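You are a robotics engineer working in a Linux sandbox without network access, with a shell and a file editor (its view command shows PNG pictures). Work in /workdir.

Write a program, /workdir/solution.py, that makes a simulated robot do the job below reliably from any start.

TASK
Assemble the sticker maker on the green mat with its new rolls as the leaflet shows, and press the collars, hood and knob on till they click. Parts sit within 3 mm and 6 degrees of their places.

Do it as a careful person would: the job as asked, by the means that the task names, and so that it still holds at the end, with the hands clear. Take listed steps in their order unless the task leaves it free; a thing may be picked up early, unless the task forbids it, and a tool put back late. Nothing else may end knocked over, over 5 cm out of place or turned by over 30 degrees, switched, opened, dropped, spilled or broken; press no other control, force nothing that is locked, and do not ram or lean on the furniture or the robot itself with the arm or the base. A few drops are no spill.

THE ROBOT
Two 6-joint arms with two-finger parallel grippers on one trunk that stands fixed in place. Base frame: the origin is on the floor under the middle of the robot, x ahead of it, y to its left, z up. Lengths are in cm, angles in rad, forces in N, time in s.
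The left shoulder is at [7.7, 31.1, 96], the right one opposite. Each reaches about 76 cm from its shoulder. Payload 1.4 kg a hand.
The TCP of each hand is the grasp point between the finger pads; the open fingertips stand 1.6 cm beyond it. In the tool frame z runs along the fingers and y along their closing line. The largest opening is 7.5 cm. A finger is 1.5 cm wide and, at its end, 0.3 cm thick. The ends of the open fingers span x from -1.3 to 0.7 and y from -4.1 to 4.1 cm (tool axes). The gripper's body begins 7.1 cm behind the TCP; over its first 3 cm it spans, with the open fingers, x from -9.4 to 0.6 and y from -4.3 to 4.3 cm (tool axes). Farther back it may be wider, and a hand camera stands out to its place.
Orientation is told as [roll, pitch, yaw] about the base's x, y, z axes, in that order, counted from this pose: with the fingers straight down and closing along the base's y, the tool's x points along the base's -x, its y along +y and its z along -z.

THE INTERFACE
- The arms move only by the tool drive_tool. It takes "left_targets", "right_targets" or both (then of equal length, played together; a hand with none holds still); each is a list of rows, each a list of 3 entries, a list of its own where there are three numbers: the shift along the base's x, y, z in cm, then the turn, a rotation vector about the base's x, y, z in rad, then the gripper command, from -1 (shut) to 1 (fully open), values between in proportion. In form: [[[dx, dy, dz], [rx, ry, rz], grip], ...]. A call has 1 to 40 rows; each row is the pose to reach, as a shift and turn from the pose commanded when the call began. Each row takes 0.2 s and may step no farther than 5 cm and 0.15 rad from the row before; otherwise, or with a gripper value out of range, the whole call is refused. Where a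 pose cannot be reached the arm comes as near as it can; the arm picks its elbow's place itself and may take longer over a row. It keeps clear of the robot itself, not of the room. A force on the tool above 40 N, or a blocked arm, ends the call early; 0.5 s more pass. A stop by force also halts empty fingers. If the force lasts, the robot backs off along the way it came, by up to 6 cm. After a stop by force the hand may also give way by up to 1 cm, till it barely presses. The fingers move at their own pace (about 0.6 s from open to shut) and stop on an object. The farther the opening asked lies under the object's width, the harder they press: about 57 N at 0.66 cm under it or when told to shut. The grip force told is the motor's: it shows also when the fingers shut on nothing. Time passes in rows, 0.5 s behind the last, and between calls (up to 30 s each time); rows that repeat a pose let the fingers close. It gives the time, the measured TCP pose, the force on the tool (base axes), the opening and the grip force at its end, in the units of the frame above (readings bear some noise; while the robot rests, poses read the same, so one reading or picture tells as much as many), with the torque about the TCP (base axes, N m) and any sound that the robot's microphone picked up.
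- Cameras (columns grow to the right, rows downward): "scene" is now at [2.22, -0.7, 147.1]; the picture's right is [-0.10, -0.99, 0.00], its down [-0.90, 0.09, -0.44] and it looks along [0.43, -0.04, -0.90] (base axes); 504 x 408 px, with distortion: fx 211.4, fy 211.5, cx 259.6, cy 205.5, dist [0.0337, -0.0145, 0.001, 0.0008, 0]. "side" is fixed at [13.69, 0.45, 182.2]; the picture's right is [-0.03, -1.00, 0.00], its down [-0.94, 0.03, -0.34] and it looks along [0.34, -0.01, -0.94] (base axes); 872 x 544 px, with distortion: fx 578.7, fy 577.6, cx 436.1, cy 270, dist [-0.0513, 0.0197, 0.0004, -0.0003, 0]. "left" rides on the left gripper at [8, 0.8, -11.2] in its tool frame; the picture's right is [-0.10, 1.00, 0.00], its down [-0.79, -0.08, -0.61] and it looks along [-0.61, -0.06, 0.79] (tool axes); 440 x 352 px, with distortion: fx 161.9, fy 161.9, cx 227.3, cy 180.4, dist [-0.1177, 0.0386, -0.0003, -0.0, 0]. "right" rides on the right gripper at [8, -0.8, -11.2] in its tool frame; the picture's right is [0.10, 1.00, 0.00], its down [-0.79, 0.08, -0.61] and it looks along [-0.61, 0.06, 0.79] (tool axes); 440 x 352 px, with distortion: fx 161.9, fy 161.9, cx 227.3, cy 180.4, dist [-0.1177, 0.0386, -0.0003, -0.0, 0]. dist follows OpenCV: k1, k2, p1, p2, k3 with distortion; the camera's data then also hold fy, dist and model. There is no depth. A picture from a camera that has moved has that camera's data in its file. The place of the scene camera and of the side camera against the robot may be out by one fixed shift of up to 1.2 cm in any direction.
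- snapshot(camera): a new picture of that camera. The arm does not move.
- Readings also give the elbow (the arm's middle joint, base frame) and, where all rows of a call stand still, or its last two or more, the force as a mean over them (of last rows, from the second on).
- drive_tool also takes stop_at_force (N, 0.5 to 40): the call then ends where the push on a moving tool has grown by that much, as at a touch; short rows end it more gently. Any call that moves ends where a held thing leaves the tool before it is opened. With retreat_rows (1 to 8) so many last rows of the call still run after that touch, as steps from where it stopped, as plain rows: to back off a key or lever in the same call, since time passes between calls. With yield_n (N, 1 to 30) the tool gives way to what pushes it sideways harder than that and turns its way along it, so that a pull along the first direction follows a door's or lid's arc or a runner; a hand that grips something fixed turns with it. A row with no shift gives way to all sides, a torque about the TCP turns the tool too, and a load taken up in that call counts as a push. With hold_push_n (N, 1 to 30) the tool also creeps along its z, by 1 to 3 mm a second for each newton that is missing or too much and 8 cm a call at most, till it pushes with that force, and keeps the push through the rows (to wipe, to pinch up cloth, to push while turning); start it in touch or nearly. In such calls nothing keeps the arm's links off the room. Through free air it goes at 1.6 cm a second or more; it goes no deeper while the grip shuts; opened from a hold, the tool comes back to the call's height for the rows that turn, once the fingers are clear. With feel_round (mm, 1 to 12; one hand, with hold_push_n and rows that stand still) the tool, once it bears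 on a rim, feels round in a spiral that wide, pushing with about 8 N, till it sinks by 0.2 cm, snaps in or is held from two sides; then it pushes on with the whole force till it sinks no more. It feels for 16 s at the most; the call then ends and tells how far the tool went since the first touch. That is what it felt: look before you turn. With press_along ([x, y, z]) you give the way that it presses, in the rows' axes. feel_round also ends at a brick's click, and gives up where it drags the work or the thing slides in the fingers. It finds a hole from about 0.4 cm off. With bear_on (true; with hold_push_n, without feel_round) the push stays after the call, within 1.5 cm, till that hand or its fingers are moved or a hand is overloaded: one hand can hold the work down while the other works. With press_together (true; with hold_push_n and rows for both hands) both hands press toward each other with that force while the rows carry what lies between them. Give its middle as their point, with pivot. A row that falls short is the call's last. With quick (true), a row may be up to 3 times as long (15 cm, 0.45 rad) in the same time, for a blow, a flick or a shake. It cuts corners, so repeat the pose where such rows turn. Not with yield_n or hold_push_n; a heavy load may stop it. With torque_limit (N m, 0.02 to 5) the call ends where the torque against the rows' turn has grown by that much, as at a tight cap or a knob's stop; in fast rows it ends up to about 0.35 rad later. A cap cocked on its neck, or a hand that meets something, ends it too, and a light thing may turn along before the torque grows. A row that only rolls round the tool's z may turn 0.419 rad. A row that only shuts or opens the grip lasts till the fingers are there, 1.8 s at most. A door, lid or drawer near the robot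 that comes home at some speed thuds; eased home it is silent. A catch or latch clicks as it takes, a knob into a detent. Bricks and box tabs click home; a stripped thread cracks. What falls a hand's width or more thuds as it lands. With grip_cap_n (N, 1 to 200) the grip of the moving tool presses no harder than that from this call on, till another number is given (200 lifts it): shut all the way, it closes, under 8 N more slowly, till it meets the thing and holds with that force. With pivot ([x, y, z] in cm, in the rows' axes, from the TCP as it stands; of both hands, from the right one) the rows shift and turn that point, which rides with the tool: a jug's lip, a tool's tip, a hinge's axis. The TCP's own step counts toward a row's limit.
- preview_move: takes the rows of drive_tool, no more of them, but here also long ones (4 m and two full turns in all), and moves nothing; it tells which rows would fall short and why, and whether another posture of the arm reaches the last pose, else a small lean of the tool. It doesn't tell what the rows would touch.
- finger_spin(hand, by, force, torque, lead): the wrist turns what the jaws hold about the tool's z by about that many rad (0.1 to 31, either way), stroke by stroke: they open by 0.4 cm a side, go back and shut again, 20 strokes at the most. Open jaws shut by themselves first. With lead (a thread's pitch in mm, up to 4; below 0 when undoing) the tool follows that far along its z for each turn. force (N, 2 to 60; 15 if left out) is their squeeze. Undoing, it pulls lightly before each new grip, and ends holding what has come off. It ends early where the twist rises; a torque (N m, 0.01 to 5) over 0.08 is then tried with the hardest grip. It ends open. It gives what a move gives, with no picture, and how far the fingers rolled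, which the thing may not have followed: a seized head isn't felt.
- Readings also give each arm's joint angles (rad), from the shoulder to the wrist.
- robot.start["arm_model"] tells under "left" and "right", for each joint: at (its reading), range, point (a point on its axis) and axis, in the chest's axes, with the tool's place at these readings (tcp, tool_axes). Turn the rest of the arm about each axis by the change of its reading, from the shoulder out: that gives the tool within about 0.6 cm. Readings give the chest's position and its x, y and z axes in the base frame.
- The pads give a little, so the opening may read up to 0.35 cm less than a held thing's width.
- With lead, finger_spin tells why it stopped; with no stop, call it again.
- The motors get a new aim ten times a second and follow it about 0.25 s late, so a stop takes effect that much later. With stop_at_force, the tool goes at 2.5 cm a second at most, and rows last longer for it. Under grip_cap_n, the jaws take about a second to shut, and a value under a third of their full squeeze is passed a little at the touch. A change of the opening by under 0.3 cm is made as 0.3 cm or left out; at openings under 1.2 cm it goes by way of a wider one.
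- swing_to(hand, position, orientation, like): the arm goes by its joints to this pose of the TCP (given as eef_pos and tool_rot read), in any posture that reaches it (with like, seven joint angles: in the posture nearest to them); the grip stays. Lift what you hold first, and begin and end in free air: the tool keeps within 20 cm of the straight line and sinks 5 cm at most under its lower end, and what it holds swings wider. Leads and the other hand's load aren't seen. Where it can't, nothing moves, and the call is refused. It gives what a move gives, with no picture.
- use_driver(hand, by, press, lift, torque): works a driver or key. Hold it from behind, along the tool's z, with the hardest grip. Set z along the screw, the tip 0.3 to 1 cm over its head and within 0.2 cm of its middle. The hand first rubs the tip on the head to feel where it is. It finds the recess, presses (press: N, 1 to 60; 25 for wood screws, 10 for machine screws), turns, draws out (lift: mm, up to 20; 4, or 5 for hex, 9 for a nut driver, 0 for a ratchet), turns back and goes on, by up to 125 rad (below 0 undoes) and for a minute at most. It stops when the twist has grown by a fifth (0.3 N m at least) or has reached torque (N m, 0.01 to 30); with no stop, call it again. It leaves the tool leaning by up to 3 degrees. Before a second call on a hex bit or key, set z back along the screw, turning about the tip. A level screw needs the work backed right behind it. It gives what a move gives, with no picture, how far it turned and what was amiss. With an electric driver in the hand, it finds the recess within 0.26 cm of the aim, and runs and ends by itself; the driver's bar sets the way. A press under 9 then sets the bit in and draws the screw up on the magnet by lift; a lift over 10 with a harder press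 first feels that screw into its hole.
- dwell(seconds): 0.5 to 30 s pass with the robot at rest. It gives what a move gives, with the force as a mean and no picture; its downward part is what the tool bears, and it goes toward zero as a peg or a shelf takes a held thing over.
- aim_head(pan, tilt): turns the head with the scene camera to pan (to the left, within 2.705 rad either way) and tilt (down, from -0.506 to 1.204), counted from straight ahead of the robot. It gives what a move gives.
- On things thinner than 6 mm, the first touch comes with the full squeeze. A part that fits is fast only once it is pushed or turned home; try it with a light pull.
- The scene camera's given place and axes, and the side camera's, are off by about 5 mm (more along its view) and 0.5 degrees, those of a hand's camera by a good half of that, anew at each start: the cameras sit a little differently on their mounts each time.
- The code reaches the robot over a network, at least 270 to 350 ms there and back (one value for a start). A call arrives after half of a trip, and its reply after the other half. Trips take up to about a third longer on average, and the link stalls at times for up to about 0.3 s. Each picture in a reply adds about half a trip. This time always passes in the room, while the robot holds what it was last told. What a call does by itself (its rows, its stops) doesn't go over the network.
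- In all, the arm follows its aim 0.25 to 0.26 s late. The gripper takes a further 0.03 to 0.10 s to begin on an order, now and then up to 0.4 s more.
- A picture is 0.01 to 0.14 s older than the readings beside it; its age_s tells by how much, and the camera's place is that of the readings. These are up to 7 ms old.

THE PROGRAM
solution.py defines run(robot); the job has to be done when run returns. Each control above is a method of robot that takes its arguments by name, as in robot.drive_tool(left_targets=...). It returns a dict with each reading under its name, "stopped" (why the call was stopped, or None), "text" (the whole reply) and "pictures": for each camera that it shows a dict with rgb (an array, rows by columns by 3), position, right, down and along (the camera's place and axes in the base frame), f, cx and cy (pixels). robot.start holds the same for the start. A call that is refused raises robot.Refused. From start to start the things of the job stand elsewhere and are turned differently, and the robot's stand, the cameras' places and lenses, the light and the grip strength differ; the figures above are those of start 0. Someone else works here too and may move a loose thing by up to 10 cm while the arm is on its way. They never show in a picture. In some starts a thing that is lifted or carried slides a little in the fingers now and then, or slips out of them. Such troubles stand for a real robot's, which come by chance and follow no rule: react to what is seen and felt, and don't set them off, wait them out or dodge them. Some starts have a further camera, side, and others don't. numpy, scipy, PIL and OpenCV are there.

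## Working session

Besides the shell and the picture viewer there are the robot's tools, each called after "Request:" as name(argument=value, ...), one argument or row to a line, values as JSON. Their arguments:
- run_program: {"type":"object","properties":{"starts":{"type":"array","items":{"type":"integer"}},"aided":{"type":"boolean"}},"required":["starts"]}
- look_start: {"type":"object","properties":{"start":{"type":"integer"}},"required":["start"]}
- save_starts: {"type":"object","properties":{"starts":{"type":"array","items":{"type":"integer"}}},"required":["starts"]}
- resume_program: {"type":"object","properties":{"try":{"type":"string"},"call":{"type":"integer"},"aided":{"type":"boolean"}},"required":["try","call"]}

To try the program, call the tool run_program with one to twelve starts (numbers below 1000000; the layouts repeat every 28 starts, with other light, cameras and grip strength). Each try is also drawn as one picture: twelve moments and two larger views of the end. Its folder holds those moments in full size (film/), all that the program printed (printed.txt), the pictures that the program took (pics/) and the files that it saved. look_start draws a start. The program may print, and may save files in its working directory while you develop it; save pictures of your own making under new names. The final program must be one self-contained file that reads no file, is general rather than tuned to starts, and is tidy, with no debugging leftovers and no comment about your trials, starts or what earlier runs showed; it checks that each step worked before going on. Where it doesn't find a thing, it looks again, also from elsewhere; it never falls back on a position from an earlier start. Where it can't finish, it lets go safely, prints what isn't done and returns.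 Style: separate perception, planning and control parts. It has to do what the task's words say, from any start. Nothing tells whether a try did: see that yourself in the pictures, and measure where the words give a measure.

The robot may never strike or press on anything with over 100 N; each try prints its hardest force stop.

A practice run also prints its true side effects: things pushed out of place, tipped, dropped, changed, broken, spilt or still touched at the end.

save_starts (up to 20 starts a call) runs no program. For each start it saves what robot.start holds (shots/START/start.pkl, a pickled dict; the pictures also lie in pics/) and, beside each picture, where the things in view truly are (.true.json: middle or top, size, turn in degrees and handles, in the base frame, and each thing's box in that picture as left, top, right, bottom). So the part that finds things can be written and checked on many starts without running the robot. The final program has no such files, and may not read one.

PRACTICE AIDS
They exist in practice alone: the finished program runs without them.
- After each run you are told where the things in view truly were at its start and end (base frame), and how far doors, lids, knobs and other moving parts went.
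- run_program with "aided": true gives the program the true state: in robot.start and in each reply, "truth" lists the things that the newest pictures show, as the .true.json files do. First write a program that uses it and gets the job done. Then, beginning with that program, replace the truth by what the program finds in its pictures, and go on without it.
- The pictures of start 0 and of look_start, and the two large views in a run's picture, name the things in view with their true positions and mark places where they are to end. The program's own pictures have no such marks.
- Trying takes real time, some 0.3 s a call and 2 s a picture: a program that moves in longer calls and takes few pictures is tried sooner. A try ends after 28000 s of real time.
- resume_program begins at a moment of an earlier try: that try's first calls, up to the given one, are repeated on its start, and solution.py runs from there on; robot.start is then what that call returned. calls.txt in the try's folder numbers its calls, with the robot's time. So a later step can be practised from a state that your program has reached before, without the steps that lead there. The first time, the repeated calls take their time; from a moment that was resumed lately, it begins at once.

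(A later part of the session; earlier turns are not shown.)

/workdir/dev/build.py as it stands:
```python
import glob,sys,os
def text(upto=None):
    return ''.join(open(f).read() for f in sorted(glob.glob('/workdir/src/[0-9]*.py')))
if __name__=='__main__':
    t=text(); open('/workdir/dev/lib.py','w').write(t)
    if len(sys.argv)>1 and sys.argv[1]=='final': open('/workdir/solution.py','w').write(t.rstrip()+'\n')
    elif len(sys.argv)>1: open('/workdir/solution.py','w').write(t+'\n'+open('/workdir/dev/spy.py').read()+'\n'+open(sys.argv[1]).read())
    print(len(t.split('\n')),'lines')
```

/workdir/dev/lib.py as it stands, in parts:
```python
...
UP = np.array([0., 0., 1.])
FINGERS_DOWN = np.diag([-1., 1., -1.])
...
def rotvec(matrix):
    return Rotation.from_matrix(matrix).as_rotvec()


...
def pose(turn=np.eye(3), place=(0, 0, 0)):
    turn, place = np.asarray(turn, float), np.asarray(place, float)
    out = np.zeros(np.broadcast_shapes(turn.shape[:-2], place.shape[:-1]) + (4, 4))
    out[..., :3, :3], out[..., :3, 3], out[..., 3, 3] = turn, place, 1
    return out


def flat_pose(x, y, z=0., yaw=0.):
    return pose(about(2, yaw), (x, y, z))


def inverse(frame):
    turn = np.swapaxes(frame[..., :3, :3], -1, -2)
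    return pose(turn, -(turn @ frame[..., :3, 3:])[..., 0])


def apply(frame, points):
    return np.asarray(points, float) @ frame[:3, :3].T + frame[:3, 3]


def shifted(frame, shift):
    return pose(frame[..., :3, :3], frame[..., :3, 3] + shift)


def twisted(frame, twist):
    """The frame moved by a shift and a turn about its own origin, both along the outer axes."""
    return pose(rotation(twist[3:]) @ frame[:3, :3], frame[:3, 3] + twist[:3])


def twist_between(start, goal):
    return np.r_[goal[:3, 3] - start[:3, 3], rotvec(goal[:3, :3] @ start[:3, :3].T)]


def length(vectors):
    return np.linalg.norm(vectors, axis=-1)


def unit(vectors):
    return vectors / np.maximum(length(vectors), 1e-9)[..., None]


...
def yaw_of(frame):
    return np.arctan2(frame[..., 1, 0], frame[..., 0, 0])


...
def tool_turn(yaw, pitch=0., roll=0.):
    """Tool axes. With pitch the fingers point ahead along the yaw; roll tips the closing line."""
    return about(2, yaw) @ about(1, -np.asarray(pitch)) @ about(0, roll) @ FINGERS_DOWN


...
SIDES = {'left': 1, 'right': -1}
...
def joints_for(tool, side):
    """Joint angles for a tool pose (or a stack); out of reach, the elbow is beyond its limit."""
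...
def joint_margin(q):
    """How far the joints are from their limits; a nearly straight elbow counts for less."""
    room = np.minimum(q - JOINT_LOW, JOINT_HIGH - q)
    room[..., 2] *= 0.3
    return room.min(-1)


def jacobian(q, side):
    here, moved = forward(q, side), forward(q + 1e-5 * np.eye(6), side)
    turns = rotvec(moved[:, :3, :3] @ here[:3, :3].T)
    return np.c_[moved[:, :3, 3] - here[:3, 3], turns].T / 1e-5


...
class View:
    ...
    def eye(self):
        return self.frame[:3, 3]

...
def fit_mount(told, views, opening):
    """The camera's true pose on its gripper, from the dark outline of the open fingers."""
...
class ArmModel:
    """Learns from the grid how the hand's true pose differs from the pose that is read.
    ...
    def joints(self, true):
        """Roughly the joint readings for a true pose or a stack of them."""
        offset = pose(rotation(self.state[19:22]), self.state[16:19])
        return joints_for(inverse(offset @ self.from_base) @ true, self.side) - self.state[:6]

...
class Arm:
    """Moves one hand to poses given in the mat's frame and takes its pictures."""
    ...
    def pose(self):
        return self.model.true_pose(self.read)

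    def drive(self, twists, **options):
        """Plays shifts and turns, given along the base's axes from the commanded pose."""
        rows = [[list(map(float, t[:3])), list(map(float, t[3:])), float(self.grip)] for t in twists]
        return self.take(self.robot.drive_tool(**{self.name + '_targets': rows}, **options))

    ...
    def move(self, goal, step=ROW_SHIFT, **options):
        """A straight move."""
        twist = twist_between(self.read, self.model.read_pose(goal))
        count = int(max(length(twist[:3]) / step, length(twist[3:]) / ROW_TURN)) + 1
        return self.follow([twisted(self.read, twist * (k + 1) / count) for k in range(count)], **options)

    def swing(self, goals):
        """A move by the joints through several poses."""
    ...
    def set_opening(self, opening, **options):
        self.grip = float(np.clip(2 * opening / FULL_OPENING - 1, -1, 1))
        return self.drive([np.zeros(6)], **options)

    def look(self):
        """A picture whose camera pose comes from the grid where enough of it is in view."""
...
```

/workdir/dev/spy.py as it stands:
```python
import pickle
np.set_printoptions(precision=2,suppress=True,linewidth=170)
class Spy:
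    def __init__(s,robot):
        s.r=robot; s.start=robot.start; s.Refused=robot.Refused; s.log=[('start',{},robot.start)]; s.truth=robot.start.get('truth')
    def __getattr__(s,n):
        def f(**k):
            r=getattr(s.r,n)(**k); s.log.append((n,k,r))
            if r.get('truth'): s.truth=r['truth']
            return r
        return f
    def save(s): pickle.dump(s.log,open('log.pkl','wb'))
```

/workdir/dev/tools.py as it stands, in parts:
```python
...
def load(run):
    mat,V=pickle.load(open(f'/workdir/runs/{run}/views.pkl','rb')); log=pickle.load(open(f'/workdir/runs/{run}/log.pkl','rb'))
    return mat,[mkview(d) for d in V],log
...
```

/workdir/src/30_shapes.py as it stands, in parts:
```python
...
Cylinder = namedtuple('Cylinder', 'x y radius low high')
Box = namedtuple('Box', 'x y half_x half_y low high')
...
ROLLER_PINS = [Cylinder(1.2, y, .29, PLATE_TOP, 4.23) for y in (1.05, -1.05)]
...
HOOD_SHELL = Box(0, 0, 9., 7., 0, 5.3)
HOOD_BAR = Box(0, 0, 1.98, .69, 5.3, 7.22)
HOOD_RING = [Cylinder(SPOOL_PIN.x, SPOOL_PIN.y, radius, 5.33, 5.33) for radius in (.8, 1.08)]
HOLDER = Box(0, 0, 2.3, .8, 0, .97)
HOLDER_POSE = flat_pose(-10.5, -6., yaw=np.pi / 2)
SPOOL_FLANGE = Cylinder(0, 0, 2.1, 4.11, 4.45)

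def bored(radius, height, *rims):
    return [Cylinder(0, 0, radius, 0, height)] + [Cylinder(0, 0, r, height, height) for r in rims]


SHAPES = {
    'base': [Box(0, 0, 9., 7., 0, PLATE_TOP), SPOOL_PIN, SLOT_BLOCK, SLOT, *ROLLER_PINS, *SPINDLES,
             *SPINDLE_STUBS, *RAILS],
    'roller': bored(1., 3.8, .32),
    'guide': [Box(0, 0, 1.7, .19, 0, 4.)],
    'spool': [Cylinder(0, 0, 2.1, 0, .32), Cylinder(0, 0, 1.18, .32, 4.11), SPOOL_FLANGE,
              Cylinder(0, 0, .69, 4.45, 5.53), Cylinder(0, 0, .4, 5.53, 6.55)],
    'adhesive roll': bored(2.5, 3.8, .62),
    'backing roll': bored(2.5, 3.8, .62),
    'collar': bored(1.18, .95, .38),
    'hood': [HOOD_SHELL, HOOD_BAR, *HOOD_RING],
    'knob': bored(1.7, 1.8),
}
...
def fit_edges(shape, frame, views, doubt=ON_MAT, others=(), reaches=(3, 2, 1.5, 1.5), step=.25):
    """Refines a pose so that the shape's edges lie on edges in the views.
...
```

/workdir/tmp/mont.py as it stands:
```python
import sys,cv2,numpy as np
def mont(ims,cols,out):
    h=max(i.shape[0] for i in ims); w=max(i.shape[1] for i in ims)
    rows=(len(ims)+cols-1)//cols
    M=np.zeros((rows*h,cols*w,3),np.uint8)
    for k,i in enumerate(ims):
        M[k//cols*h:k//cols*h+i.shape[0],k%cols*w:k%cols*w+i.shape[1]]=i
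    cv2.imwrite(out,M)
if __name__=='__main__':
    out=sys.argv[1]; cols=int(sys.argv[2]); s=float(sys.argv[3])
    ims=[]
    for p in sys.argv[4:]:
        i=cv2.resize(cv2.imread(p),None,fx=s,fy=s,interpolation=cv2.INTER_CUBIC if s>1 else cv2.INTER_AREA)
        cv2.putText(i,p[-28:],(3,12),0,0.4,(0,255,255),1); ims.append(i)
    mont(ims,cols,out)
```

```bash
cd /workdir/src; python - <<'E'
s=open('30_shapes.py').read()
s=s.replace("SPOOL_FLANGE = Cylinder(0, 0, 2.1, 4.11, 4.45)","SPOOL_FLANGE = Cylinder(0, 0, 2.1, 4.1, 5.)")
s=s.replace("""[Cylinder(0, 0, 2.1, 0, .32), Cylinder(0, 0, 1.18, .32, 4.11), SPOOL_FLANGE,
              Cylinder(0, 0, .69, 4.45, 5.53), Cylinder(0, 0, .4, 5.53, 6.55)]""","""[Cylinder(0, 0, 2.1, 0, .3), Cylinder(0, 0, 1.19, .3, 4.1), SPOOL_FLANGE, SPOOL_NECK,
              SPOOL_STUB]""")
s=s.replace("SPOOL_FLANGE = Cylinder(0, 0, 2.1, 4.1, 5.)\n","SPOOL_FLANGE = Cylinder(0, 0, 2.1, 4.1, 5.)\nSPOOL_NECK = Cylinder(0, 0, .69, 5., 5.5)\nSPOOL_STUB = Cylinder(0, 0, .39, 5.5, 6.5)\n")
s=s.replace("bored(1.7, 1.8)","bored(1.66, 1.8)").replace("bored(1., 3.8, .32)","bored(1., 3.8, .3)").replace("bored(1.18, .95, .38)","bored(1.18, .95, .36)")
s=s.replace("Box(0, 0, 1.98, .69, 5.3, 7.22)","Box(0, 0, 1.93, .63, 5.3, 7.2)").replace("for radius in (.8, 1.08)","for radius in (.81, 1.13)")
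open('30_shapes.py','w').write(s)
E
cat > /workdir/dev/r_common.py <<'E'
KIND={'sticker maker base':'base','adhesive roll':'adhesive roll','pinch roller':'roller','backing paper roll':'backing roll','take-up spool':'spool','exit guide':'guide','retaining collar':'collar','clear hood':'hood','winding knob':'knob'}
rad=np.radians
def viewpoint(arm,target,yaw,dist):
    d=unit(np.array([-.3,0,1.]))
    for pitch in np.radians(np.arange(0,50,4)):
        R=tool_turn(yaw,pitch); dd=dist
        while True:
            M=pose(R,np.array(target)-R@(arm.mount[:3,3]+d*dd))
            if M[2,3]>13: break
            dd+=1
        if joint_margin(arm.model.joints(M))>.1: return M
class B: pass
def park(a): a.swing([a.model.from_base@pose(tool_turn(0),[24,47*a.side,98])])
def begin(robot,matxy):
    S=B(); S.robot=robot=Spy(robot); S.arms=arms=[Arm(robot,h) for h in SIDES]; S.V=[]
    for a in arms: park(a)
    r=robot.snapshot(camera='scene'); S.mat=flat_pose(*matxy); S.things={}
    for a in arms:
        a.model=ArmModel(a.side,S.mat); s=a.side; V=[]
        for t,yaw in (((-7,27),0),((0,14),-1.2),((10,6),-.4),((-8,4),-.4)):
            a.swing([viewpoint(a,[t[0],t[1]*s,0],yaw*s,26)]); V.append(a.look())
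        a.mount=fit_mount(a.told_mount,V,a.width)[0]; S.V+=V
        park(a)
    for t in r['truth']:
        k=KIND.get(t['name'])
        if k:
            p=apply(inverse(S.mat),t['centre']); M=flat_pose(p[0],p[1],0,rad(t['yaw']))
            S.things.setdefault(k,[]).append(fit_edges(SHAPES[k],M,S.V).frame)
    return S
def err(a,goal): t=twist_between(a.pose,goal); return np.r_[t[:3]*10,np.degrees(t[3:])]
def say(a,tag): r=a.reply; print(tag,'p',a.pose[:3,3],'F',r[a.name+'_wrist_force'],'w',a.width,r['stopped'] or '',[l for l in r['text'].split('\n') if not l.startswith(('left','right','chest','head','time','truth'))])
def settle(a,goal,tol=.08,n=5,tag=''):
    for i in range(n):
        t=twist_between(a.pose,goal)
        if length(t[:3])<tol and length(t[3:])<.01: break
        a.move(goal); print('  ',tag,i,err(a,goal))
def pick(S,a,kind,M,G,width):
    a.set_opening(min(width+1.8,7.5)); up=shifted(M@G,UP*4.5)
    a.swing([shifted(up,UP*6)]); a.move(up); v=a.look(); f=fit_edges(SHAPES[kind],M,[v]); print('pick',kind,v.on_grid,twist_between(M,f.frame),f.support); M=f.frame
    a.move(shifted(M@G,UP*.8)); a.look(); settle(a,M@G,.15,3,'down'); a.look(); print('  seen',err(a,M@G))
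    a.set_opening(0); say(a,'shut'); v=a.look(); f=fit_edges(SHAPES[kind],M,[v],doubt=[.3,.3,.02,.01,.01,.1]); print('  moved',twist_between(M,f.frame),f.support)
    H=inverse(v.frame@inverse(a.mount))@f.frame; print('  hand',twist_between(inverse(G),H))
    a.move(shifted(a.pose,UP*9)); return H
def inhand(a,v,kind,H):
    tool=v.frame@inverse(a.mount); f=fit_edges(SHAPES[kind],tool@H,[v],doubt=[.1,.1,.1,.03,.03,.03]); t=twist_between(tool@H,f.frame)
    print('  inhand',t[:3]*10,np.degrees(t[3:]),'%.2f'%f.support,f.spread)
def truth(S,name): print('  truth',[(apply(inverse(S.mat),t['centre']),t['tilt'],t['yaw']) for t in S.robot.truth if name in t['name']])
E
cat > /workdir/dev/r_t1.py <<'E'
def run(robot):
    S=begin(robot,(40,3,74.9)); a=S.arms[0]
    try: go(S,a)
    finally: S.robot.save()
def go(S,a):
    base=S.things['base'][0]; print(base[:3,3],yaw_of(base))
    for n,(M,pin,pitch,off) in enumerate(zip(S.things['roller'],ROLLER_PINS,(10,30),([0,0,0],[.15,.1,0]))):
        M=flat_pose(*M[:2,3]); R=tool_turn(0,rad(pitch)); G=pose(R,UP*2.5-R[:,2]*.6)
        H=pick(S,a,'roller',M,G,2)
        top=apply(base,[pin.x,pin.y,pin.high]); goal=flat_pose(*top+UP*.5+off)@inverse(H)
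        a.swing([shifted(goal,UP*5)]); a.move(shifted(goal,UP*1)); v=a.look(); inhand(a,v,'roller',H)
        f=fit_edges(SHAPES['base'],base,[v],others=[(SHAPES['roller'],a.pose@H)]); print('base',twist_between(base,f.frame),f.support)
        for i in range(2):
            settle(a,goal,.05,5,'hover'); v=a.look(); print('  seen',err(a,goal))
        say(a,'before')
        down=list(map(float,-S.mat[:3,2]))
        a.drive([np.zeros(6)]*3,hold_push_n=8,feel_round=4,press_along=down); say(a,'feel'); print(a.reply['text'])
        v=a.look(); print('  part',(a.pose@H)[:3,3]-top,np.degrees(rotvec((a.pose@H)[:3,:3]))); inhand(a,v,'roller',H); truth(S,'roller'); truth(S,'base')
        a.set_opening(3.2); say(a,'open'); a.look(); truth(S,'roller')
        a.move(shifted(a.pose,UP*8)); say(a,'up'); a.look(); truth(S,'roller'); truth(S,'base')
E
cd /workdir/dev; cat r_common.py r_t1.py > r_x.py; python build.py r_x.py
```

```text
769 lines
```

Request:
run_program(
  starts=[1],
  aided=true,
)

```text
start 1: the program ran to its end; ended at 135 s after 84 calls; force stops 0; side effects: none; picture: runs/012_start1/film.png
truly, at the start (base frame, cm): sticker maker base middle [43.5, 3.0, 77.8], turned -90.0 degrees; adhesive roll middle [54.7, 25.2, 76.8], turned -142.0 degrees; pinch roller middle [34.5, 28.0, 76.8], turned 17.0 degrees; backing paper roll middle [56.9, 12.6, 76.6], turned -159.0 degrees; pinch roller middle [41.9, 16.0, 76.8], turned 73.0 degrees; take-up spool middle [47.9, 16.8, 78.2], turned -71.0 degrees; exit guide middle [29.5, -3.0, 76.9], turned -90.0 degrees; retaining collar middle [32.5, -7.3, 75.4], turned -96.0 degrees; retaining collar middle [50.1, 35.7, 75.4], turned 45.0 degrees; clear hood middle [47.1, -16.9, 78.5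], turned 17.0 degrees; winding knob middle [23.4, 8.9, 75.6], turned 70.0 degrees; green project board middle [40.0, 3.0, 74.9], turned -90.0 degrees
truly, at the end (base frame, cm): sticker maker base middle [43.5, 2.9, 77.8], turned -90.0 degrees; adhesive roll middle [54.7, 25.2, 76.8], turned -142.0 degrees; pinch roller middle [47.1, 3.9, 76.9], turned -95.0 degrees; backing paper roll middle [57.0, 12.6, 76.6], turned -159.0 degrees; pinch roller middle [48.4, 1.4, 77.3], turned -124.0 degrees; take-up spool middle [47.9, 16.8, 78.2], turned -71.0 degrees; exit guide middle [29.5, -3.0, 76.9], turned -90.0 degrees; retaining collar middle [32.5, -7.3, 75.4], turned -96.0 degrees; retaining collar middle [50.1, 35.7, 75.4], turned 45.0 degrees; clear hood middle [47.1, -16.9, 78.5], turned 16.0 degrees; winding knob middle [23.4, 8.8, 75.6], turned 70.0 degrees; green project board middle [40.0, 3.0, 74.9], turned -90.0 degrees; sticker maker leaflet middle [73.5, -2.7, 87.3], turned -84.0 degrees
.65 13.09  2.97] F [0.0, 0.2, -0.7] w 1.84  []
  moved [0.05 0.11 0.01 0.01 0.01 0.  ] 0.7241688497436447
  hand [ 0.03  0.03 -0.1  -0.01  0.02  0.01]
  inhand [ 0.06 -0.   -0.13] [ 0.38  0.25 -0.  ] 0.84 [0.05 0.01 0.03 0.01 0.01 0.03]
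base [ 0.   -0.02 -0.01  0.    0.   -0.  ] 0.6382758450273625
   hover 0 [ 0.53  0.08 -3.33 -0.09  0.14 -0.02]
   hover 1 [-0.67 -0.85  0.55 -0.03  0.14 -0.22]
   hover 2 [ 0.42  0.25  0.07 -0.03  0.14 -0.11]
  seen [-0.78 -0.09  0.63 -0.04  0.22 -0.22]
   hover 0 [ 0.57  0.21  1.28  0.09 -0.04  0.19]
   hover 1 [ 0.48  0.12  0.88  0.09 -0.04  0.08]
   hover 2 [ 0.08 -0.48  0.98  0.09 -0.1  -0.04]
   hover 3 [ 0.28  0.73 -0.11  0.09  0.02  0.08]
   hover 4 [ 0.47  0.23  0.17 -0.16 -0.04  0.11]
  seen [-0.67 -0.02 -0.17 -0.19 -0.02 -0.03]
before p [ 2.4  -1.1   7.71] F [-1.7, 1.6, 0.1] w 1.84  []
feel p [ 2.4  -1.22  7.17] F [-1.5, -0.2, 7.0] w 1.84  ['the left tool went since the first touch: [0.02, -0.04, 0.02]']
time_s: 130.9
left_eef_pos: [42.52, 1.74, 81.99]
left_tool_rot: [-0.072, -0.585, 0.03]
left_wrist_force: [-1.5, -0.2, 7.0]
left_mean force: [-2.65, 1.26, 8.32]
left_ft_torque: [0.07, 0.06, 0.03]
left_grip_width: 1.84
left_finger_force: 58.4
left_joint angles: [0.721, 0.574, 0.0, 1.796, 0.274, 1.901, 0.644]
left_elbow: [18.31, 19.22, 118.19]
right_eef_pos: [23.63, -47.48, 98.2]
right_tool_rot: [0.0, -0.053, -0.01]
right_wrist_force: [0.1, 0.6, 0.7]
right_mean force: [0.14, -0.18, -0.01]
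right_ft_torque: [-0.03, -0.02, 0.0]
right_grip_width: 7.49
right_finger_force: 0.1
right_joint angles: [-0.693, -0.002, 0.0, 1.812, 1.292, 1.538, -0.681]
right_elbow: [7.5, -31.2, 122.4]
left joints allow a turn about the tool's z of: [2.793, -1.396]
the left tool went since the first touch: [0.02, -0.04, 0.02]
chest position: [0.01, 0.0, 96.02]
chest axes: [[1.0, 0.0, 0.0001], [0.0, 1.0, 0.0], [-0.0001, 0.0, 1.0]]
head pan, tilt: [0.021, 1.096]
  part [ 0.55 -0.13  0.14] [-1.53 -4.47 -0.01]
  inhand [-0.16 -0.03 -0.08] [0.22 0.45 0.01] 0.83 [0.05 0.01 0.02 0.01 0.01 0.03]
  truth [(array([7.1, 0.9, 1.9]), 90, -95.0), (array([ 2.8, -1.3,  6.3]), 5, 73.0)]
  truth [(array([ 3.5, -0.1,  2.9]), 0, -90.0)]
open p [ 1.42 -0.53  5.42] F [0.3, -0.3, 0.7] w 3.2  []
  truth [(array([7.1, 0.9, 2. ]), 90, -95.0), (array([ 8.4, -1.6,  2.4]), 104, -124.0)]
up p [ 1.01 -0.46 12.27] F [-0.9, 0.6, -1.0] w 3.2  []
  truth [(array([7.1, 0.9, 2. ]), 90, -95.0), (array([ 8.4, -1.6,  2.4]), 104, -124.0)]
  truth [(array([ 3.5, -0.1,  2.9]), 0, -90.0)]
```

```bash
cd /workdir/runs; cat $(ls -d * | tail -1)/printed.txt | cut -c1-400
```

```text
[ 3.52 -0.    0.03] -1.5712028899071704
pick roller True [-0.01  0.   -0.   -0.   -0.   -0.  ] 0.7879384785892405
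   down 0 [ 0.51 -0.47 -0.15 -0.21  0.15  0.08]
  seen [ 0.19 -0.27  0.04 -0.25  0.18 -0.03]
shut p [-5.59 25.07  3.07] F [0.6, -0.7, 0.9] w 1.87  []
  moved [-0.02 -0.01 -0.01 -0.   -0.   -0.  ] 0.7437724444012623
  hand [ 0.04 -0.03 -0.03  0.    0.   -0.  ]
  inhand [ 0.37  0.04 -0.62] [-0.27  0.46 -0.  ] 0.82 [0.04 0.01 0.05 0.01 0.01 0.03]
base [ 0.   -0.   -0.01  0.    0.    0.  ] 0.7321709931068544
   hover 0 [ 0.73 -0.2   0.91  0.06 -0.01 -0.04]
   hover 1 [-0.97 -0.6   2.11  0.06 -0.01 -0.04]
   hover 2 [-0.47 -0.1   2.01  0.   -0.01 -0.05]
   hover 3 [ 1.21  0.1   1.1  -0.23 -0.12  0.15]
   hover 4 [-0.59 -1.48  0.17 -0.39 -0.01  0.  ]
  seen [-0.86 -1.12  0.75 -0.54 -0.04 -0.1 ]
   hover 0 [-0.16 -1.55  0.54 -0.17 -0.35 -0.1 ]
   hover 1 [ 1.04 -1.07  1.42 -0.12  0.05  0.2 ]
   hover 2 [-0.24  0.86 -1.15 -0.    0.16  0.22]
   hover 3 [-1.02  0.48 -2.64  0.12  0.28 -0.22]
   hover 4 [-1.02 -0.14 -1.04  0.23  0.22 -0.2 ]
  seen [-1.26 -0.11 -1.05  0.07  0.34 -0.34]
before p [ 4.6  -1.16  7.93] F [-2.6, 0.7, -0.5] w 1.87  []
feel p [ 4.63 -1.23  7.31] F [-1.5, 2.1, 8.3] w 1.87  ['the left tool went since the first touch: [0.04, -0.01, 0.01]']
time_s: 82.2
left_eef_pos: [44.59, 1.79, 82.28]
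left_tool_rot: [-0.054, -0.18, 0.0]
left_wrist_force: [-1.5, 2.1, 8.3]
left_mean force: [-1.04, 0.95, 8.14]
left_ft_torque: [0.07, 0.04, -0.01]
left_grip_width: 1.87
left_finger_force: 58.0
left_joint angles: [0.6, 0.892, 0.0, 1.154, 0.916, 1.627, 0.59]
left_elbow: [24.59, 17.29, 112.61]
right_eef_pos: [23.66, -47.53, 98.17]
right_tool_rot: [-0.002, -0.052, -0.011]
right_wrist_force: [0.2, -0.2, -0.6]
right_mean force: [0.32, -0.23, 0.08]
right_ft_torque: [0.02, 0.0, 0.0]
right_grip_width: 7.49
right_finger_force: 0.0
right_joint angles: [-0.693, 0.0, 0.0, 1.812, 1.29, 1.539, -0.681]
right_elbow: [7.49, -31.3, 122.39]
left joints allow a turn about the tool's z of: [2.793, -1.396]
the left tool went since the first touch: [0.04, -0.01, 0.01]
chest position: [0.01, 0.0, 96.02]
chest axes: [[1.0, 0.0, 0.0001], [0.0, 1.0, 0.0], [-0.0001, 0.0, 1.0]]
head pan, tilt: [0.021, 1.096]
  part [ 0.3  -0.13  0.1 ] [-1.59 -1.57 -0.42]
  inhand [ 0.35  0.04 -0.5 ] [-0.18  0.4  -0.02] 0.88 [0.04 0.01 0.05 0.01 0.01 0.03]
  truth [(array([ 4.8, -1.2,  6.3]), 2, 17.0), (array([ 1.9, 13. ,  1.9]), 0, 73.0)]
  truth [(array([3.5, 0. , 2.9]), 0, -90.0)]
open p [ 4.38 -0.96  6.12] F [-0.1, 1.0, 0.2] w 3.17  []
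  truth [(array([7.1, 1. , 2. ]), 90, -95.0), (array([ 1.9, 13. ,  1.9]), 0, 73.0)]
up p [ 4.25 -0.78 12.46] F [-0.8, -0.1, -1.2] w 3.17  []
  truth [(array([7.1, 0.9, 2. ]), 90, -95.0), (array([ 1.9, 13. ,  1.9]), 0, 73.0)]
  truth [(array([3.5, 0. , 2.9]), 0, -90.0)]
pick roller True [-0.   -0.01 -0.   -0.   -0.   -0.  ] 0.8255224445395374
   down 0 [ 0.52 -1.41  0.22 -0.08 -0.29  0.02]
   down 1 [ 0.05 -0.42  0.63  0.17  0.28  0.05]
  seen [-1.04 -0.87  0.64  0.12  0.32 -0.08]
shut p [ 1.65 13.09  2.97] F [0.0, 0.2, -0.7] w 1.84  []
  moved [0.05 0.11 0.01 0.01 0.01 0.  ] 0.7241688497436447
  hand [ 0.03  0.03 -0.1  -0.01  0.02  0.01]
  inhand [ 0.06 -0.   -0.13] [ 0.38  0.25 -0.  ] 0.84 [0.05 0.01 0.03 0.01 0.01 0.03]
base [ 0.   -0.02 -0.01  0.    0.   -0.  ] 0.6382758450273625
   hover 0 [ 0.53  0.08 -3.33 -0.09  0.14 -0.02]
   hover 1 [-0.67 -0.85  0.55 -0.03  0.14 -0.22]
   hover 2 [ 0.42  0.25  0.07 -0.03  0.14 -0.11]
  seen [-0.78 -0.09  0.63 -0.04  0.22 -0.22]
   hover 0 [ 0.57  0.21  1.28  0.09 -0.04  0.19]
   hover 1 [ 0.48  0.12  0.88  0.09 -0.04  0.08]
   hover 2 [ 0.08 -0.48  0.98  0.09 -0.1  -0.04]
   hover 3 [ 0.28  0.73 -0.11  0.09  0.02  0.08]
   hover 4 [ 0.47  0.23  0.17 -0.16 -0.04  0.11]
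  seen [-0.67 -0.02 -0.17 -0.19 -0.02 -0.03]
before p [ 2.4  -1.1   7.71] F [-1.7, 1.6, 0.1] w 1.84  []
feel p [ 2.4  -1.22  7.17] F [-1.5, -0.2, 7.0] w 1.84  ['the left tool went since the first touch: [0.02, -0.04, 0.02]']
time_s: 130.9
left_eef_pos: [42.52, 1.74, 81.99]
left_tool_rot: [-0.072, -0.585, 0.03]
left_wrist_force: [-1.5, -0.2, 7.0]
left_mean force: [-2.65, 1.26, 8.32]
left_ft_torque: [0.07, 0.06, 0.03]
left_grip_width: 1.84
left_finger_force: 58.4
left_joint angles: [0.721, 0.574, 0.0, 1.796, 0.274, 1.901, 0.644]
left_elbow: [18.31, 19.22, 118.19]
right_eef_pos: [23.63, -47.48, 98.2]
right_tool_rot: [0.0, -0.053, -0.01]
right_wrist_force: [0.1, 0.6, 0.7]
right_mean force: [0.14, -0.18, -0.01]
right_ft_torque: [-0.03, -0.02, 0.0]
right_grip_width: 7.49
right_finger_force: 0.1
right_joint angles: [-0.693, -0.002, 0.0, 1.812, 1.292, 1.538, -0.681]
right_elbow: [7.5, -31.2, 122.4]
left joints allow a turn about the tool's z of: [2.793, -1.396]
the left tool went since the first touch: [0.02, -0.04, 0.02]
chest position: [0.01, 0.0, 96.02]
chest axes: [[1.0, 0.0, 0.0001], [0.0, 1.0, 0.0], [-0.0001, 0.0, 1.0]]
head pan, tilt: [0.021, 1.096]
  part [ 0.55 -0.13  0.14] [-1.53 -4.47 -0.01]
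  inhand [-0.16 -0.03 -0.08] [0.22 0.45 0.01] 0.83 [0.05 0.01 0.02 0.01 0.01 0.03]
  truth [(array([7.1, 0.9, 1.9]), 90, -95.0), (array([ 2.8, -1.3,  6.3]), 5, 73.0)]
  truth [(array([ 3.5, -0.1,  2.9]), 0, -90.0)]
open p [ 1.42 -0.53  5.42] F [0.3, -0.3, 0.7] w 3.2  []
  truth [(array([7.1, 0.9, 2. ]), 90, -95.0), (array([ 8.4, -1.6,  2.4]), 104, -124.0)]
up p [ 1.01 -0.46 12.27] F [-0.9, 0.6, -1.0] w 3.2  []
  truth [(array([7.1, 0.9, 2. ]), 90, -95.0), (array([ 8.4, -1.6,  2.4]), 104, -124.0)]
  truth [(array([ 3.5, -0.1,  2.9]), 0, -90.0)]
```

```bash
cd /workdir/dev; cat > t12.py <<'E'
from tools import *
log=pickle.load(open('../runs/012_start1/log.pkl','rb'))
def rd(r,h='left'): return pose(Rotation.from_euler('xyz',r[h+'_tool_rot']).as_matrix()@FINGERS_DOWN,r[h+'_eef_pos'])
D=[(n,k,r) for n,k,r in log if n=='drive_tool']
np.set_printoptions(precision=3)
for i,(n,k,r) in enumerate(D):
    if 'feel_round' in k:
        q0,q1,q2=[joints_for(rd(D[j][2]),1) for j in (i-1,i,i+1)]; J=jacobian(q1,1); J[:3]/=100
        tau=J.T@np.r_[r['left_mean force'],r['left_ft_torque']]
        print('t',r['time_s']-D[i-1][2]['time_s'],'dq',q1-q2,'tau',tau,'k',tau/(q1-q2)); print(twist_between(rd(D[i-1][2]),rd(r)),twist_between(rd(D[i-1][2]),rd(D[i+1][2])))
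E
python t12.py
cat > /workdir/dev/r_t2.py <<'E'
def run(robot):
    S=begin(robot,(40,3,74.9)); a=S.arms[0]
    try: go(S,a)
    finally: S.robot.save()
def go(S,a):
    goal=pose(tool_turn(0,rad(15)),[0,8,12]); a.swing([goal])
    def seq(tag,rows,n):
        out=[]
        for i in range(n):
            p=a.read; a.drive(rows); out.append(twist_between(p,a.read)[:3]*10)
        out=np.array(out); print(tag,'mean',out.mean(0),'sd',out.std(0),'z',out[:,2].round(1).tolist())
    z=np.zeros(6); e=np.eye(6)
    seq('zero',[z],6); seq('zero5',[z]*5,6)
    seq('tiny',[-e[2]*.01],8); seq('1mm',[-e[2]*.1],12); seq('3mm',[-e[2]*.3],8)
    seq('3mm slow',[-e[2]*.05*k for k in range(1,7)],8)
    seq('x .5mm',[e[0]*.05],14); seq('-x .5mm',[-e[0]*.05],14); seq('y .5mm',[e[1]*.05],14); seq('-y .5mm',[-e[1]*.05],14)
    a.move(goal); seq('updown',[e[2]*.5,e[2],e[2]*.5,z],10)
    seq('updown slow',[e[2]*k for k in (.5,1,.6,.4,.3,.2,.1,.05,0,0,0)],10)
E
cat r_common.py r_t2.py > r_x.py; python build.py r_x.py
```

```text
t 18.700000000000003 dq [ 0.    -0.021 -0.013  0.014  0.002 -0.   ] tau [-0.063 -3.462 -1.559  0.355 -0.059 -0.042] k [-1493.68    161.654   120.139    25.438   -28.784 28463.196]
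[ 0.02  -0.12  -0.63  -0.024 -0.022 -0.014] [-0.3    0.06  -1.92  -0.014 -0.004 -0.014]
t 18.700000000000003 dq [-0.    -0.031 -0.014 -0.013  0.009 -0.006] tau [ 0.259 -3.181 -1.362  0.038  0.141 -0.043] k [-718.939  101.371   97.125   -2.893   15.301    7.722]
[ 0.17  -0.1   -0.5   -0.03  -0.074  0.002] [-0.9    0.59  -2.39  -0.001 -0.024  0.001]
769 lines
```

Request:
run_program(
  starts=[1],
  aided=true,
)

```text
start 1: the program ran to its end; ended at 214 s after 147 calls; force stops 0; side effects: none; picture: runs/013_start1/film.png
truly, at the start (base frame, cm): sticker maker base middle [43.5, 3.0, 77.8], turned -90.0 degrees; adhesive roll middle [54.7, 25.2, 76.8], turned -142.0 degrees; pinch roller middle [34.5, 28.0, 76.8], turned 17.0 degrees; backing paper roll middle [56.9, 12.6, 76.6], turned -159.0 degrees; pinch roller middle [41.9, 16.0, 76.8], turned 73.0 degrees; take-up spool middle [47.9, 16.8, 78.2], turned -71.0 degrees; exit guide middle [29.5, -3.0, 76.9], turned -90.0 degrees; retaining collar middle [32.5, -7.3, 75.4], turned -96.0 degrees; retaining collar middle [50.1, 35.7, 75.4], turned 45.0 degrees; clear hood middle [47.1, -16.9, 78.5], turned 17.0 degrees; winding knob middle [23.4, 8.9, 75.6], turned 70.0 degrees; green project board middle [40.0, 3.0, 74.9], turned -90.0 degrees
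truly, at the end (base frame, cm): sticker maker base middle [43.5, 3.0, 77.8], turned -90.0 degrees; adhesive roll middle [54.7, 25.2, 76.8], turned -142.0 degrees; pinch roller middle [34.5, 28.0, 76.8], turned 17.0 degrees; backing paper roll middle [56.9, 12.6, 76.6], turned -159.0 degrees; pinch roller middle [41.9, 16.0, 76.8], turned 73.0 degrees; take-up spool middle [47.9, 16.8, 78.2], turned -71.0 degrees; exit guide middle [29.5, -3.0, 76.9], turned -90.0 degrees; retaining collar middle [32.5, -7.3, 75.4], turned -96.0 degrees; retaining collar middle [50.1, 35.7, 75.4], turned 45.0 degrees; clear hood middle [47.1, -16.9, 78.5], turned 17.0 degrees; winding knob middle [23.4, 8.9, 75.6], turned 70.0 degrees; green project board middle [40.0, 3.0, 74.9], turned -90.0 degrees; sticker maker leaflet middle [73.5, -2.7, 87.3], turned -84.0 degrees
zero mean [ 0.02  0.12 -0.07] sd [0.04 0.22 0.11] z [-0.3, 0.0, 0.0, 0.0, -0.1, 0.0]
zero5 mean [-0.03  0.   -0.03] sd [0.05 0.   0.05] z [0.0, 0.0, -0.1, 0.0, 0.0, -0.1]
tiny mean [-0.06 -0.04 -0.14] sd [0.09 0.07 0.33] z [0.0, 0.0, 0.0, -0.1, 0.0, 0.0, -1.0, 0.0]
1mm mean [-0.01 -0.08 -0.83] sd [0.57 0.46 0.76] z [-0.5, -0.3, 0.0, -0.4, -2.1, -0.8, 0.1, -1.3, -2.2, -1.5, 0.0, -1.0]
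3mm mean [ 0.04  0.   -3.04] sd [0.72 0.37 0.71] z [-3.5, -2.1, -3.2, -3.8, -3.3, -1.7, -3.7, -3.0]
3mm slow mean [ 0.06  0.02 -2.96] sd [0.65 0.43 0.47] z [-3.1, -2.3, -2.6, -2.7, -3.8, -3.5, -3.1, -2.6]
x .5mm mean [ 0.34 -0.06 -0.19] sd [0.59 0.32 0.53] z [-0.1, -0.8, 0.0, -0.8, 0.1, 0.0, -0.7, 0.2, -0.3, 0.7, 0.5, -0.1, 0.0, -1.3]
-x .5mm mean [-0.51  0.16 -0.18] sd [0.6  0.53 0.31] z [0.0, 0.1, 0.0, 0.0, -0.4, 0.0, -0.8, 0.0, -0.8, -0.6, 0.1, 0.0, -0.1, 0.0]
y .5mm mean [0.01 0.26 0.  ] sd [0.26 0.32 0.4 ] z [-1.0, 0.0, 0.0, -0.2, 0.4, 0.0, 0.0, 0.4, 0.7, 0.3, -0.5, -0.1, -0.1, 0.1]
-y .5mm mean [ 0.09 -0.31  0.14] sd [0.23 0.39 0.28] z [-0.2, 0.1, 0.0, -0.2, 0.4, 0.0, -0.1, 0.2, 0.8, 0.0, 0.6, 0.1, 0.3, 0.0]
updown mean [ 0.09 -0.05  0.54] sd [0.57 0.73 1.73] z [4.9, -0.9, -0.4, 1.3, 0.4, 0.6, -2.0, -0.2, 0.8, 0.9]
updown slow mean [-0.16 -0.03 -0.06] sd [0.48 0.38 0.45] z [-0.2, 0.1, -0.2, -1.0, -0.1, 0.3, 0.6, -0.6, 0.4, 0.1]
```

```bash
cat > /workdir/dev/r_t3.py <<'E'
def run(robot):
    S=begin(robot,(40,3,74.9)); a=S.arms[0]
    try: go(S,a)
    finally: S.robot.save()
def go(S,a):
    e=np.eye(6); rec=[]
    a.set_opening(0)
    for yaw,pitch,p in ((0,25,[-6,10]),(-70,20,[-7,14])):
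        R=tool_turn(rad(yaw),rad(pitch)); goal=pose(R,np.r_[p,.5]-R[:,2]*1.6); a.swing([shifted(goal,UP*6)]); a.look(); a.move(goal); a.look()
        cmd=a.read.copy()
        for d in ([0,0,-.5],[0,0,-1],[0,0,-1],[0,0,-1],[0,.7,0],[0,-1.4,0],[0,.7,0],[0,0,1],[0,0,1],[0,0,1.5]):
            t=np.r_[d,0,0,0]; a.drive([t*.5,t,t,t]); cmd=twisted(cmd,t); v=a.look()
            rec.append((cmd,a.read,a.reply['left_mean force'],a.reply['left_ft_torque'],v.frame@inverse(a.mount)))
        a.move(shifted(goal,UP*10))
    pickle.dump(rec,open('rec.pkl','wb'))
    base=S.things['base'][0]; rng=np.random.default_rng(0)
    M=flat_pose(*S.things['roller'][0][:2,3]); pin=ROLLER_PINS[0]; R=tool_turn(0,rad(15)); G=pose(R,UP*2.5-R[:,2]*.6)
    H=pick(S,a,'roller',M,G,2)
    top=apply(base,[pin.x,pin.y,pin.high]); goal=flat_pose(*top+UP*.25)@inverse(H)
    a.swing([shifted(goal,UP*5)]); a.move(shifted(goal,UP*1)); a.look(); settle(a,goal,.1,3)
    for i in range(30):
        g=shifted(goal,np.r_[rng.normal(0,.06,2),0]); t=twist_between(a.pose,g)
        a.drive([t+e[2]*.6,t+e[2]*.3,t]); a.move(g); a.look(); p0=((a.pose@H)[:3,3]-top)*10
        a.drive([-e[2]*k for k in (.2,.4,.6,.8)]); v=a.look(); P=a.pose@H
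        print('hover',p0,'end',(P[:3,3]-top)*10,np.degrees(rotvec(P[:3,:3])[:2]),a.reply['left_wrist_force'][2])
        a.drive([e[2]*.8])
    inhand(a,v,'roller',H); truth(S,'base')
E
cd /workdir/dev; cat r_common.py r_t3.py > r_x.py; python build.py r_x.py
```

```text
769 lines
```

Request:
run_program(
  starts=[1],
  aided=true,
)

```text
start 1: the program ran to its end; ended at 314 s after 268 calls; force stops 2, the hardest at 42 N; side effects: sm nip0 is still touched; picture: runs/014_start1/film.png
truly, at the start (base frame, cm): sticker maker base middle [43.5, 3.0, 77.8], turned -90.0 degrees; adhesive roll middle [54.7, 25.2, 76.8], turned -142.0 degrees; pinch roller middle [34.5, 28.0, 76.8], turned 17.0 degrees; backing paper roll middle [56.9, 12.6, 76.6], turned -159.0 degrees; pinch roller middle [41.9, 16.0, 76.8], turned 73.0 degrees; take-up spool middle [47.9, 16.8, 78.2], turned -71.0 degrees; exit guide middle [29.5, -3.0, 76.9], turned -90.0 degrees; retaining collar middle [32.5, -7.3, 75.4], turned -96.0 degrees; retaining collar middle [50.1, 35.7, 75.4], turned 45.0 degrees; clear hood middle [47.1, -16.9, 78.5], turned 17.0 degrees; winding knob middle [23.4, 8.9, 75.6], turned 70.0 degrees; green project board middle [40.0, 3.0, 74.9], turned -90.0 degrees
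truly, at the end (base frame, cm): sticker maker base middle [43.5, 3.0, 77.8], turned -90.0 degrees; adhesive roll middle [54.7, 25.2, 76.8], turned -142.0 degrees; pinch roller middle [44.5, 1.8, 80.9], turned 17.0 degrees; backing paper roll middle [57.0, 12.6, 76.6], turned -159.0 degrees; pinch roller middle [41.9, 16.0, 76.8], turned 73.0 degrees; take-up spool middle [47.9, 16.8, 78.2], turned -71.0 degrees; exit guide middle [29.5, -3.0, 76.9], turned -90.0 degrees; retaining collar middle [32.5, -7.3, 75.4], turned -96.0 degrees; retaining collar middle [50.1, 35.7, 75.4], turned 45.0 degrees; clear hood middle [47.1, -16.9, 78.5], turned 16.0 degrees; winding knob middle [23.4, 8.8, 75.6], turned 70.0 degrees; green project board middle [40.0, 3.0, 74.9], turned -90.0 degrees; sticker maker leaflet middle [73.5, -2.7, 87.3], turned -84.0 degrees
 -0.28 -2.05 -0.03 -0.02  0.06]
   down 1 [ 1.12  0.12  0.53 -0.03 -0.13  0.17]
  seen [ 0.66 -0.4   0.97  0.05 -0.08 -0.05]
shut p [-5.71 25.06  3.02] F [0.3, 0.8, 1.1] w 1.87  ['stops so far: 2, the hardest at 42 N']
  moved [ 0.01 -0.02 -0.01 -0.    0.   -0.  ] 0.7713340304191011
  hand [-0.1  -0.03 -0.07  0.    0.    0.  ]
    0 [-0.11 -0.42 -0.23 -0.14 -0.18 -0.03]
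hover [0.45 0.37 0.85] end [ 0.85 -0.09 -0.1 ] [ 0.14 -0.08] 1.2
hover [ 1.83 -0.6   3.68] end [ 2.6  -2.13  1.17] [-0.24 -0.39] 2.9
hover [ 0.03 -0.31  1.5 ] end [ 0.11 -0.27 -4.3 ] [-0.07 -0.14] -0.1
hover [ 0.71 -0.83  5.91] end [ 1.56 -1.7   1.16] [-0.35 -0.38] 2.8
hover [-0.74 -0.2   1.04] end [ 0.7  -1.12  0.04] [-0.26 -0.27] 2.4
hover [ 0.18 -1.09  3.06] end [ 0.3  -1.   -0.01] [ 0.07 -0.22] 1.9
hover [-0.49 -0.34  0.37] end [-0.12 -0.35 -3.27] [ 0.05 -0.32] -0.3
hover [-1.57  0.16  1.18] end [-1.54 -0.08  1.11] [-0.04  0.05] 3.6
hover [-0.26 -0.78  1.48] end [ 0.13 -0.97 -2.1 ] [-0.14 -0.18] 1.4
hover [-0.38  0.43  1.65] end [-0.12  0.12 -3.53] [-0.   -0.02] 0.5
hover [-0.57  1.5   1.84] end [0.53 0.28 0.2 ] [-0.06 -0.1 ] 0.7
hover [-0.21  1.12  1.63] end [0.83 0.11 0.28] [-0.25 -0.44] 2.6
hover [0.59 0.58 2.25] end [0.65 0.26 0.01] [ 0.13 -0.03] 3.2
hover [ 0.2  -0.06  1.87] end [ 0.6  -0.35 -1.7 ] [0.24 0.11] -0.1
hover [-0.35 -0.01  1.94] end [ 0.45 -0.66 -1.53] [-0.06 -0.32] 0.0
hover [ 0.24 -1.05  4.66] end [ 0.22 -1.52  0.71] [-0.25 -0.42] 1.2
hover [-0.32 -1.21  1.54] end [-0.39 -1.11  0.43] [0.06 0.03] 2.5
hover [-0.56 -0.23  0.27] end [ 0.53 -0.81  0.1 ] [-0.01 -0.11] 2.5
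hover [-0.33  0.18  0.17] end [ 0.53 -0.48 -3.15] [-0.09 -0.24] 0.7
hover [0.35 0.86 2.54] end [1.61 0.3  0.89] [-0.03 -0.16] 1.8
hover [0.08 1.11 1.37] end [0.22 1.06 0.72] [-0.09 -0.19] 0.0
hover [ 2.57 -0.48  6.28] end [ 3.73 -1.59  1.26] [-0.29 -0.71] 2.1
hover [1.33 0.08 2.3 ] end [ 0.9  -0.22  0.19] [ 0.09 -0.22] 2.0
hover [ 0.18 -0.09  2.37] end [ 0.58 -0.68  0.08] [0.04 0.01] 0.5
hover [0.23 0.68 0.51] end [0.61 0.47 0.04] [0.05 0.12] 1.4
hover [ 1.8  -0.71  3.73] end [ 2.78 -1.02  1.24] [-0.28 -0.48] 1.5
hover [0.53 0.42 1.48] end [ 0.26  0.05 -1.17] [-0.17 -0.36] 1.8
hover [ 0.28 -0.3   5.26] end [ 1.78 -1.61  1.27] [-0.19 -0.47] 1.6
hover [ 0.84 -0.89  2.68] end [ 0.58 -0.85  0.23] [-0.04 -0.3 ] 3.1
hover [-1.21 -0.01  0.8 ] end [ 0.02 -0.75 -1.58] [ 0.07 -0.08] 0.8
  inhand [ 0.65  0.08 -0.75] [-0.08  0.44 -0.  ] 0.86 [0.04 0.01 0.04 0.01 0.01 0.03]
  truth [(array([3.5, 0. , 2.9]), 0, -90.0)]
```

```bash
cd /workdir/dev; cat > t13.py <<'E'
from tools import *
rec=pickle.load(open(sorted(glob.glob('../runs/*/rec.pkl'))[-1],'rb'))
np.set_printoptions(precision=3)
for c,r,F,Tq,true in rec:
    q=joints_for(r,1); qc=joints_for(c,1); J=jacobian(q,1); J[:3]/=100
    tau=J.T@np.r_[F,Tq]; print('dq',(q-qc),'tau',tau.round(2),'F',F,'tip',apply(true,[0,0,1.6]).round(2),(true[:3,3]-r[:3,3]+[40,3,74.9]).round(2))
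E
python t13.py
```

```text
dq [-0.001 -0.009 -0.003  0.015 -0.    -0.001] tau [ 0.1  -1.26 -0.41  0.13 -0.03  0.01] F [-1.38, 0.4, 5.28] tip [-5.98  9.98  0.33] [0.02 0.02 0.18]
dq [-0.    -0.042 -0.009  0.053  0.    -0.001] tau [ 0.32 -3.81 -0.85  0.57 -0.02 -0.09] F [-5.15, 2.04, 16.46] tip [-5.98  9.98  0.33] [0.01 0.06 0.26]
dq [-0.    -0.076 -0.014  0.092  0.    -0.004] tau [ 0.44 -6.47 -1.45  0.93 -0.01 -0.08] F [-8.63, 3.56, 27.78] tip [-5.98  9.98  0.33] [-0.01  0.04  0.33]
dq [ 0.004 -0.12  -0.023  0.167  0.002 -0.021] tau [ 1.17 -8.63 -1.86  1.42 -0.22 -0.15] F [-12.68, 3.6, 37.47] tip [-6.38 10.25  0.33] [0.04 0.07 0.2 ]
dq [ 0.013 -0.118 -0.027  0.157 -0.008 -0.011] tau [ 0.64 -1.76 -0.88 -0.05 -0.25  0.03] F [-1.9, -1.14, 6.67] tip [-6.38 10.25  0.32] [-0.02  0.04  0.21]
dq [-0.003 -0.125 -0.011  0.162  0.009 -0.03 ] tau [-0.28 -1.08  0.42  0.63  0.2  -0.15] F [-2.5, 2.76, 6.07] tip [-6.38 10.23  0.33] [0.12 0.22 0.2 ]
dq [ 0.008 -0.12  -0.023  0.166  0.01  -0.018] tau [ 0.42 -1.99 -0.82  0.06 -0.11  0.  ] F [-2.12, -0.22, 7.81] tip [-6.38 10.24  0.33] [0.03 0.05 0.19]
dq [ 0.003 -0.09  -0.021  0.127  0.008 -0.02 ] tau [ 0.09  0.32  0.07 -0.04 -0.08  0.02] F [0.24, -0.48, -1.33] tip [-6.2  10.25  0.56] [-0.01  0.06  0.16]
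dq [ 0.004 -0.086 -0.019  0.123  0.008 -0.02 ] tau [-0.06  0.38  0.35  0.12  0.02 -0.02] F [-0.1, 0.33, -1.07] tip [-6.32 10.33  1.45] [0.02 0.08 0.17]
dq [ 0.006 -0.084 -0.027  0.127  0.008 -0.019] tau [-0.02  0.39  0.43  0.13  0.03 -0.03] F [-0.36, 0.36, -1.2] tip [-6.3  10.32  3.07] [0.06 0.13 0.19]
dq [-0.001 -0.013 -0.003  0.017 -0.    -0.001] tau [ 0.03 -0.98  0.18  0.49 -0.1   0.08] F [-2.42, 1.06, 5.34] tip [-6.93 14.    0.28] [0.18 0.08 0.16]
dq [-0.    -0.048 -0.009  0.059 -0.001  0.001] tau [-0.1  -3.67 -0.65  0.95 -0.12  0.14] F [-4.89, 2.81, 17.34] tip [-6.93 14.    0.27] [0.22 0.1  0.18]
dq [-0.004 -0.081 -0.014  0.097 -0.006  0.001] tau [-0.07 -5.94 -1.29  1.38 -0.3   0.26] F [-7.27, 3.78, 27.69] tip [-6.93 14.    0.27] [0.2  0.1  0.27]
dq [-0.004 -0.123 -0.027  0.163 -0.011  0.011] tau [-0.77 -9.05 -2.59  1.76 -0.28  0.37] F [-8.63, 6.98, 40.77] tip [-7.07 14.06  0.38] [0.22 0.2  0.13]
dq [ 0.004 -0.119 -0.03   0.159 -0.016  0.015] tau [ 0.11 -0.57 -0.57 -0.16 -0.12  0.03] F [0.47, -0.72, 1.74] tip [-7.18 14.25  0.29] [0.16 0.06 0.11]
dq [-0.008 -0.126 -0.017  0.161 -0.002  0.004] tau [-0.07 -0.59  0.53  0.63 -0.    0.09] F [-2.52, 1.5, 4.3] tip [-7.23 13.79  0.27] [0.25 0.25 0.13]
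dq [-0.001 -0.121 -0.026  0.16  -0.014  0.015] tau [ 0.25 -0.48 -0.1   0.17 -0.17  0.09] F [-0.86, -0.62, 2.49] tip [-7.21 13.8   0.29] [0.18 0.07 0.12]
dq [-0.002 -0.095 -0.024  0.135 -0.014  0.01 ] tau [ 0.02  0.1  -0.18 -0.17 -0.03 -0.02] F [0.69, -0.4, -0.89] tip [-7.32 13.88  0.61] [0.15 0.09 0.11]
dq [-0.001 -0.093 -0.024  0.134 -0.014  0.01 ] tau [ 0.04  0.18  0.04 -0.07 -0.02 -0.06] F [0.23, -0.07, -0.94] tip [-7.45 13.94  1.55] [0.17 0.13 0.09]
dq [-0.001 -0.086 -0.03   0.133 -0.014  0.01 ] tau [ 0.05  0.24  0.13  0.    0.03 -0.03] F [0.13, -0.13, -0.9] tip [-7.43 13.94  2.99] [0.17 0.12 0.08]
```

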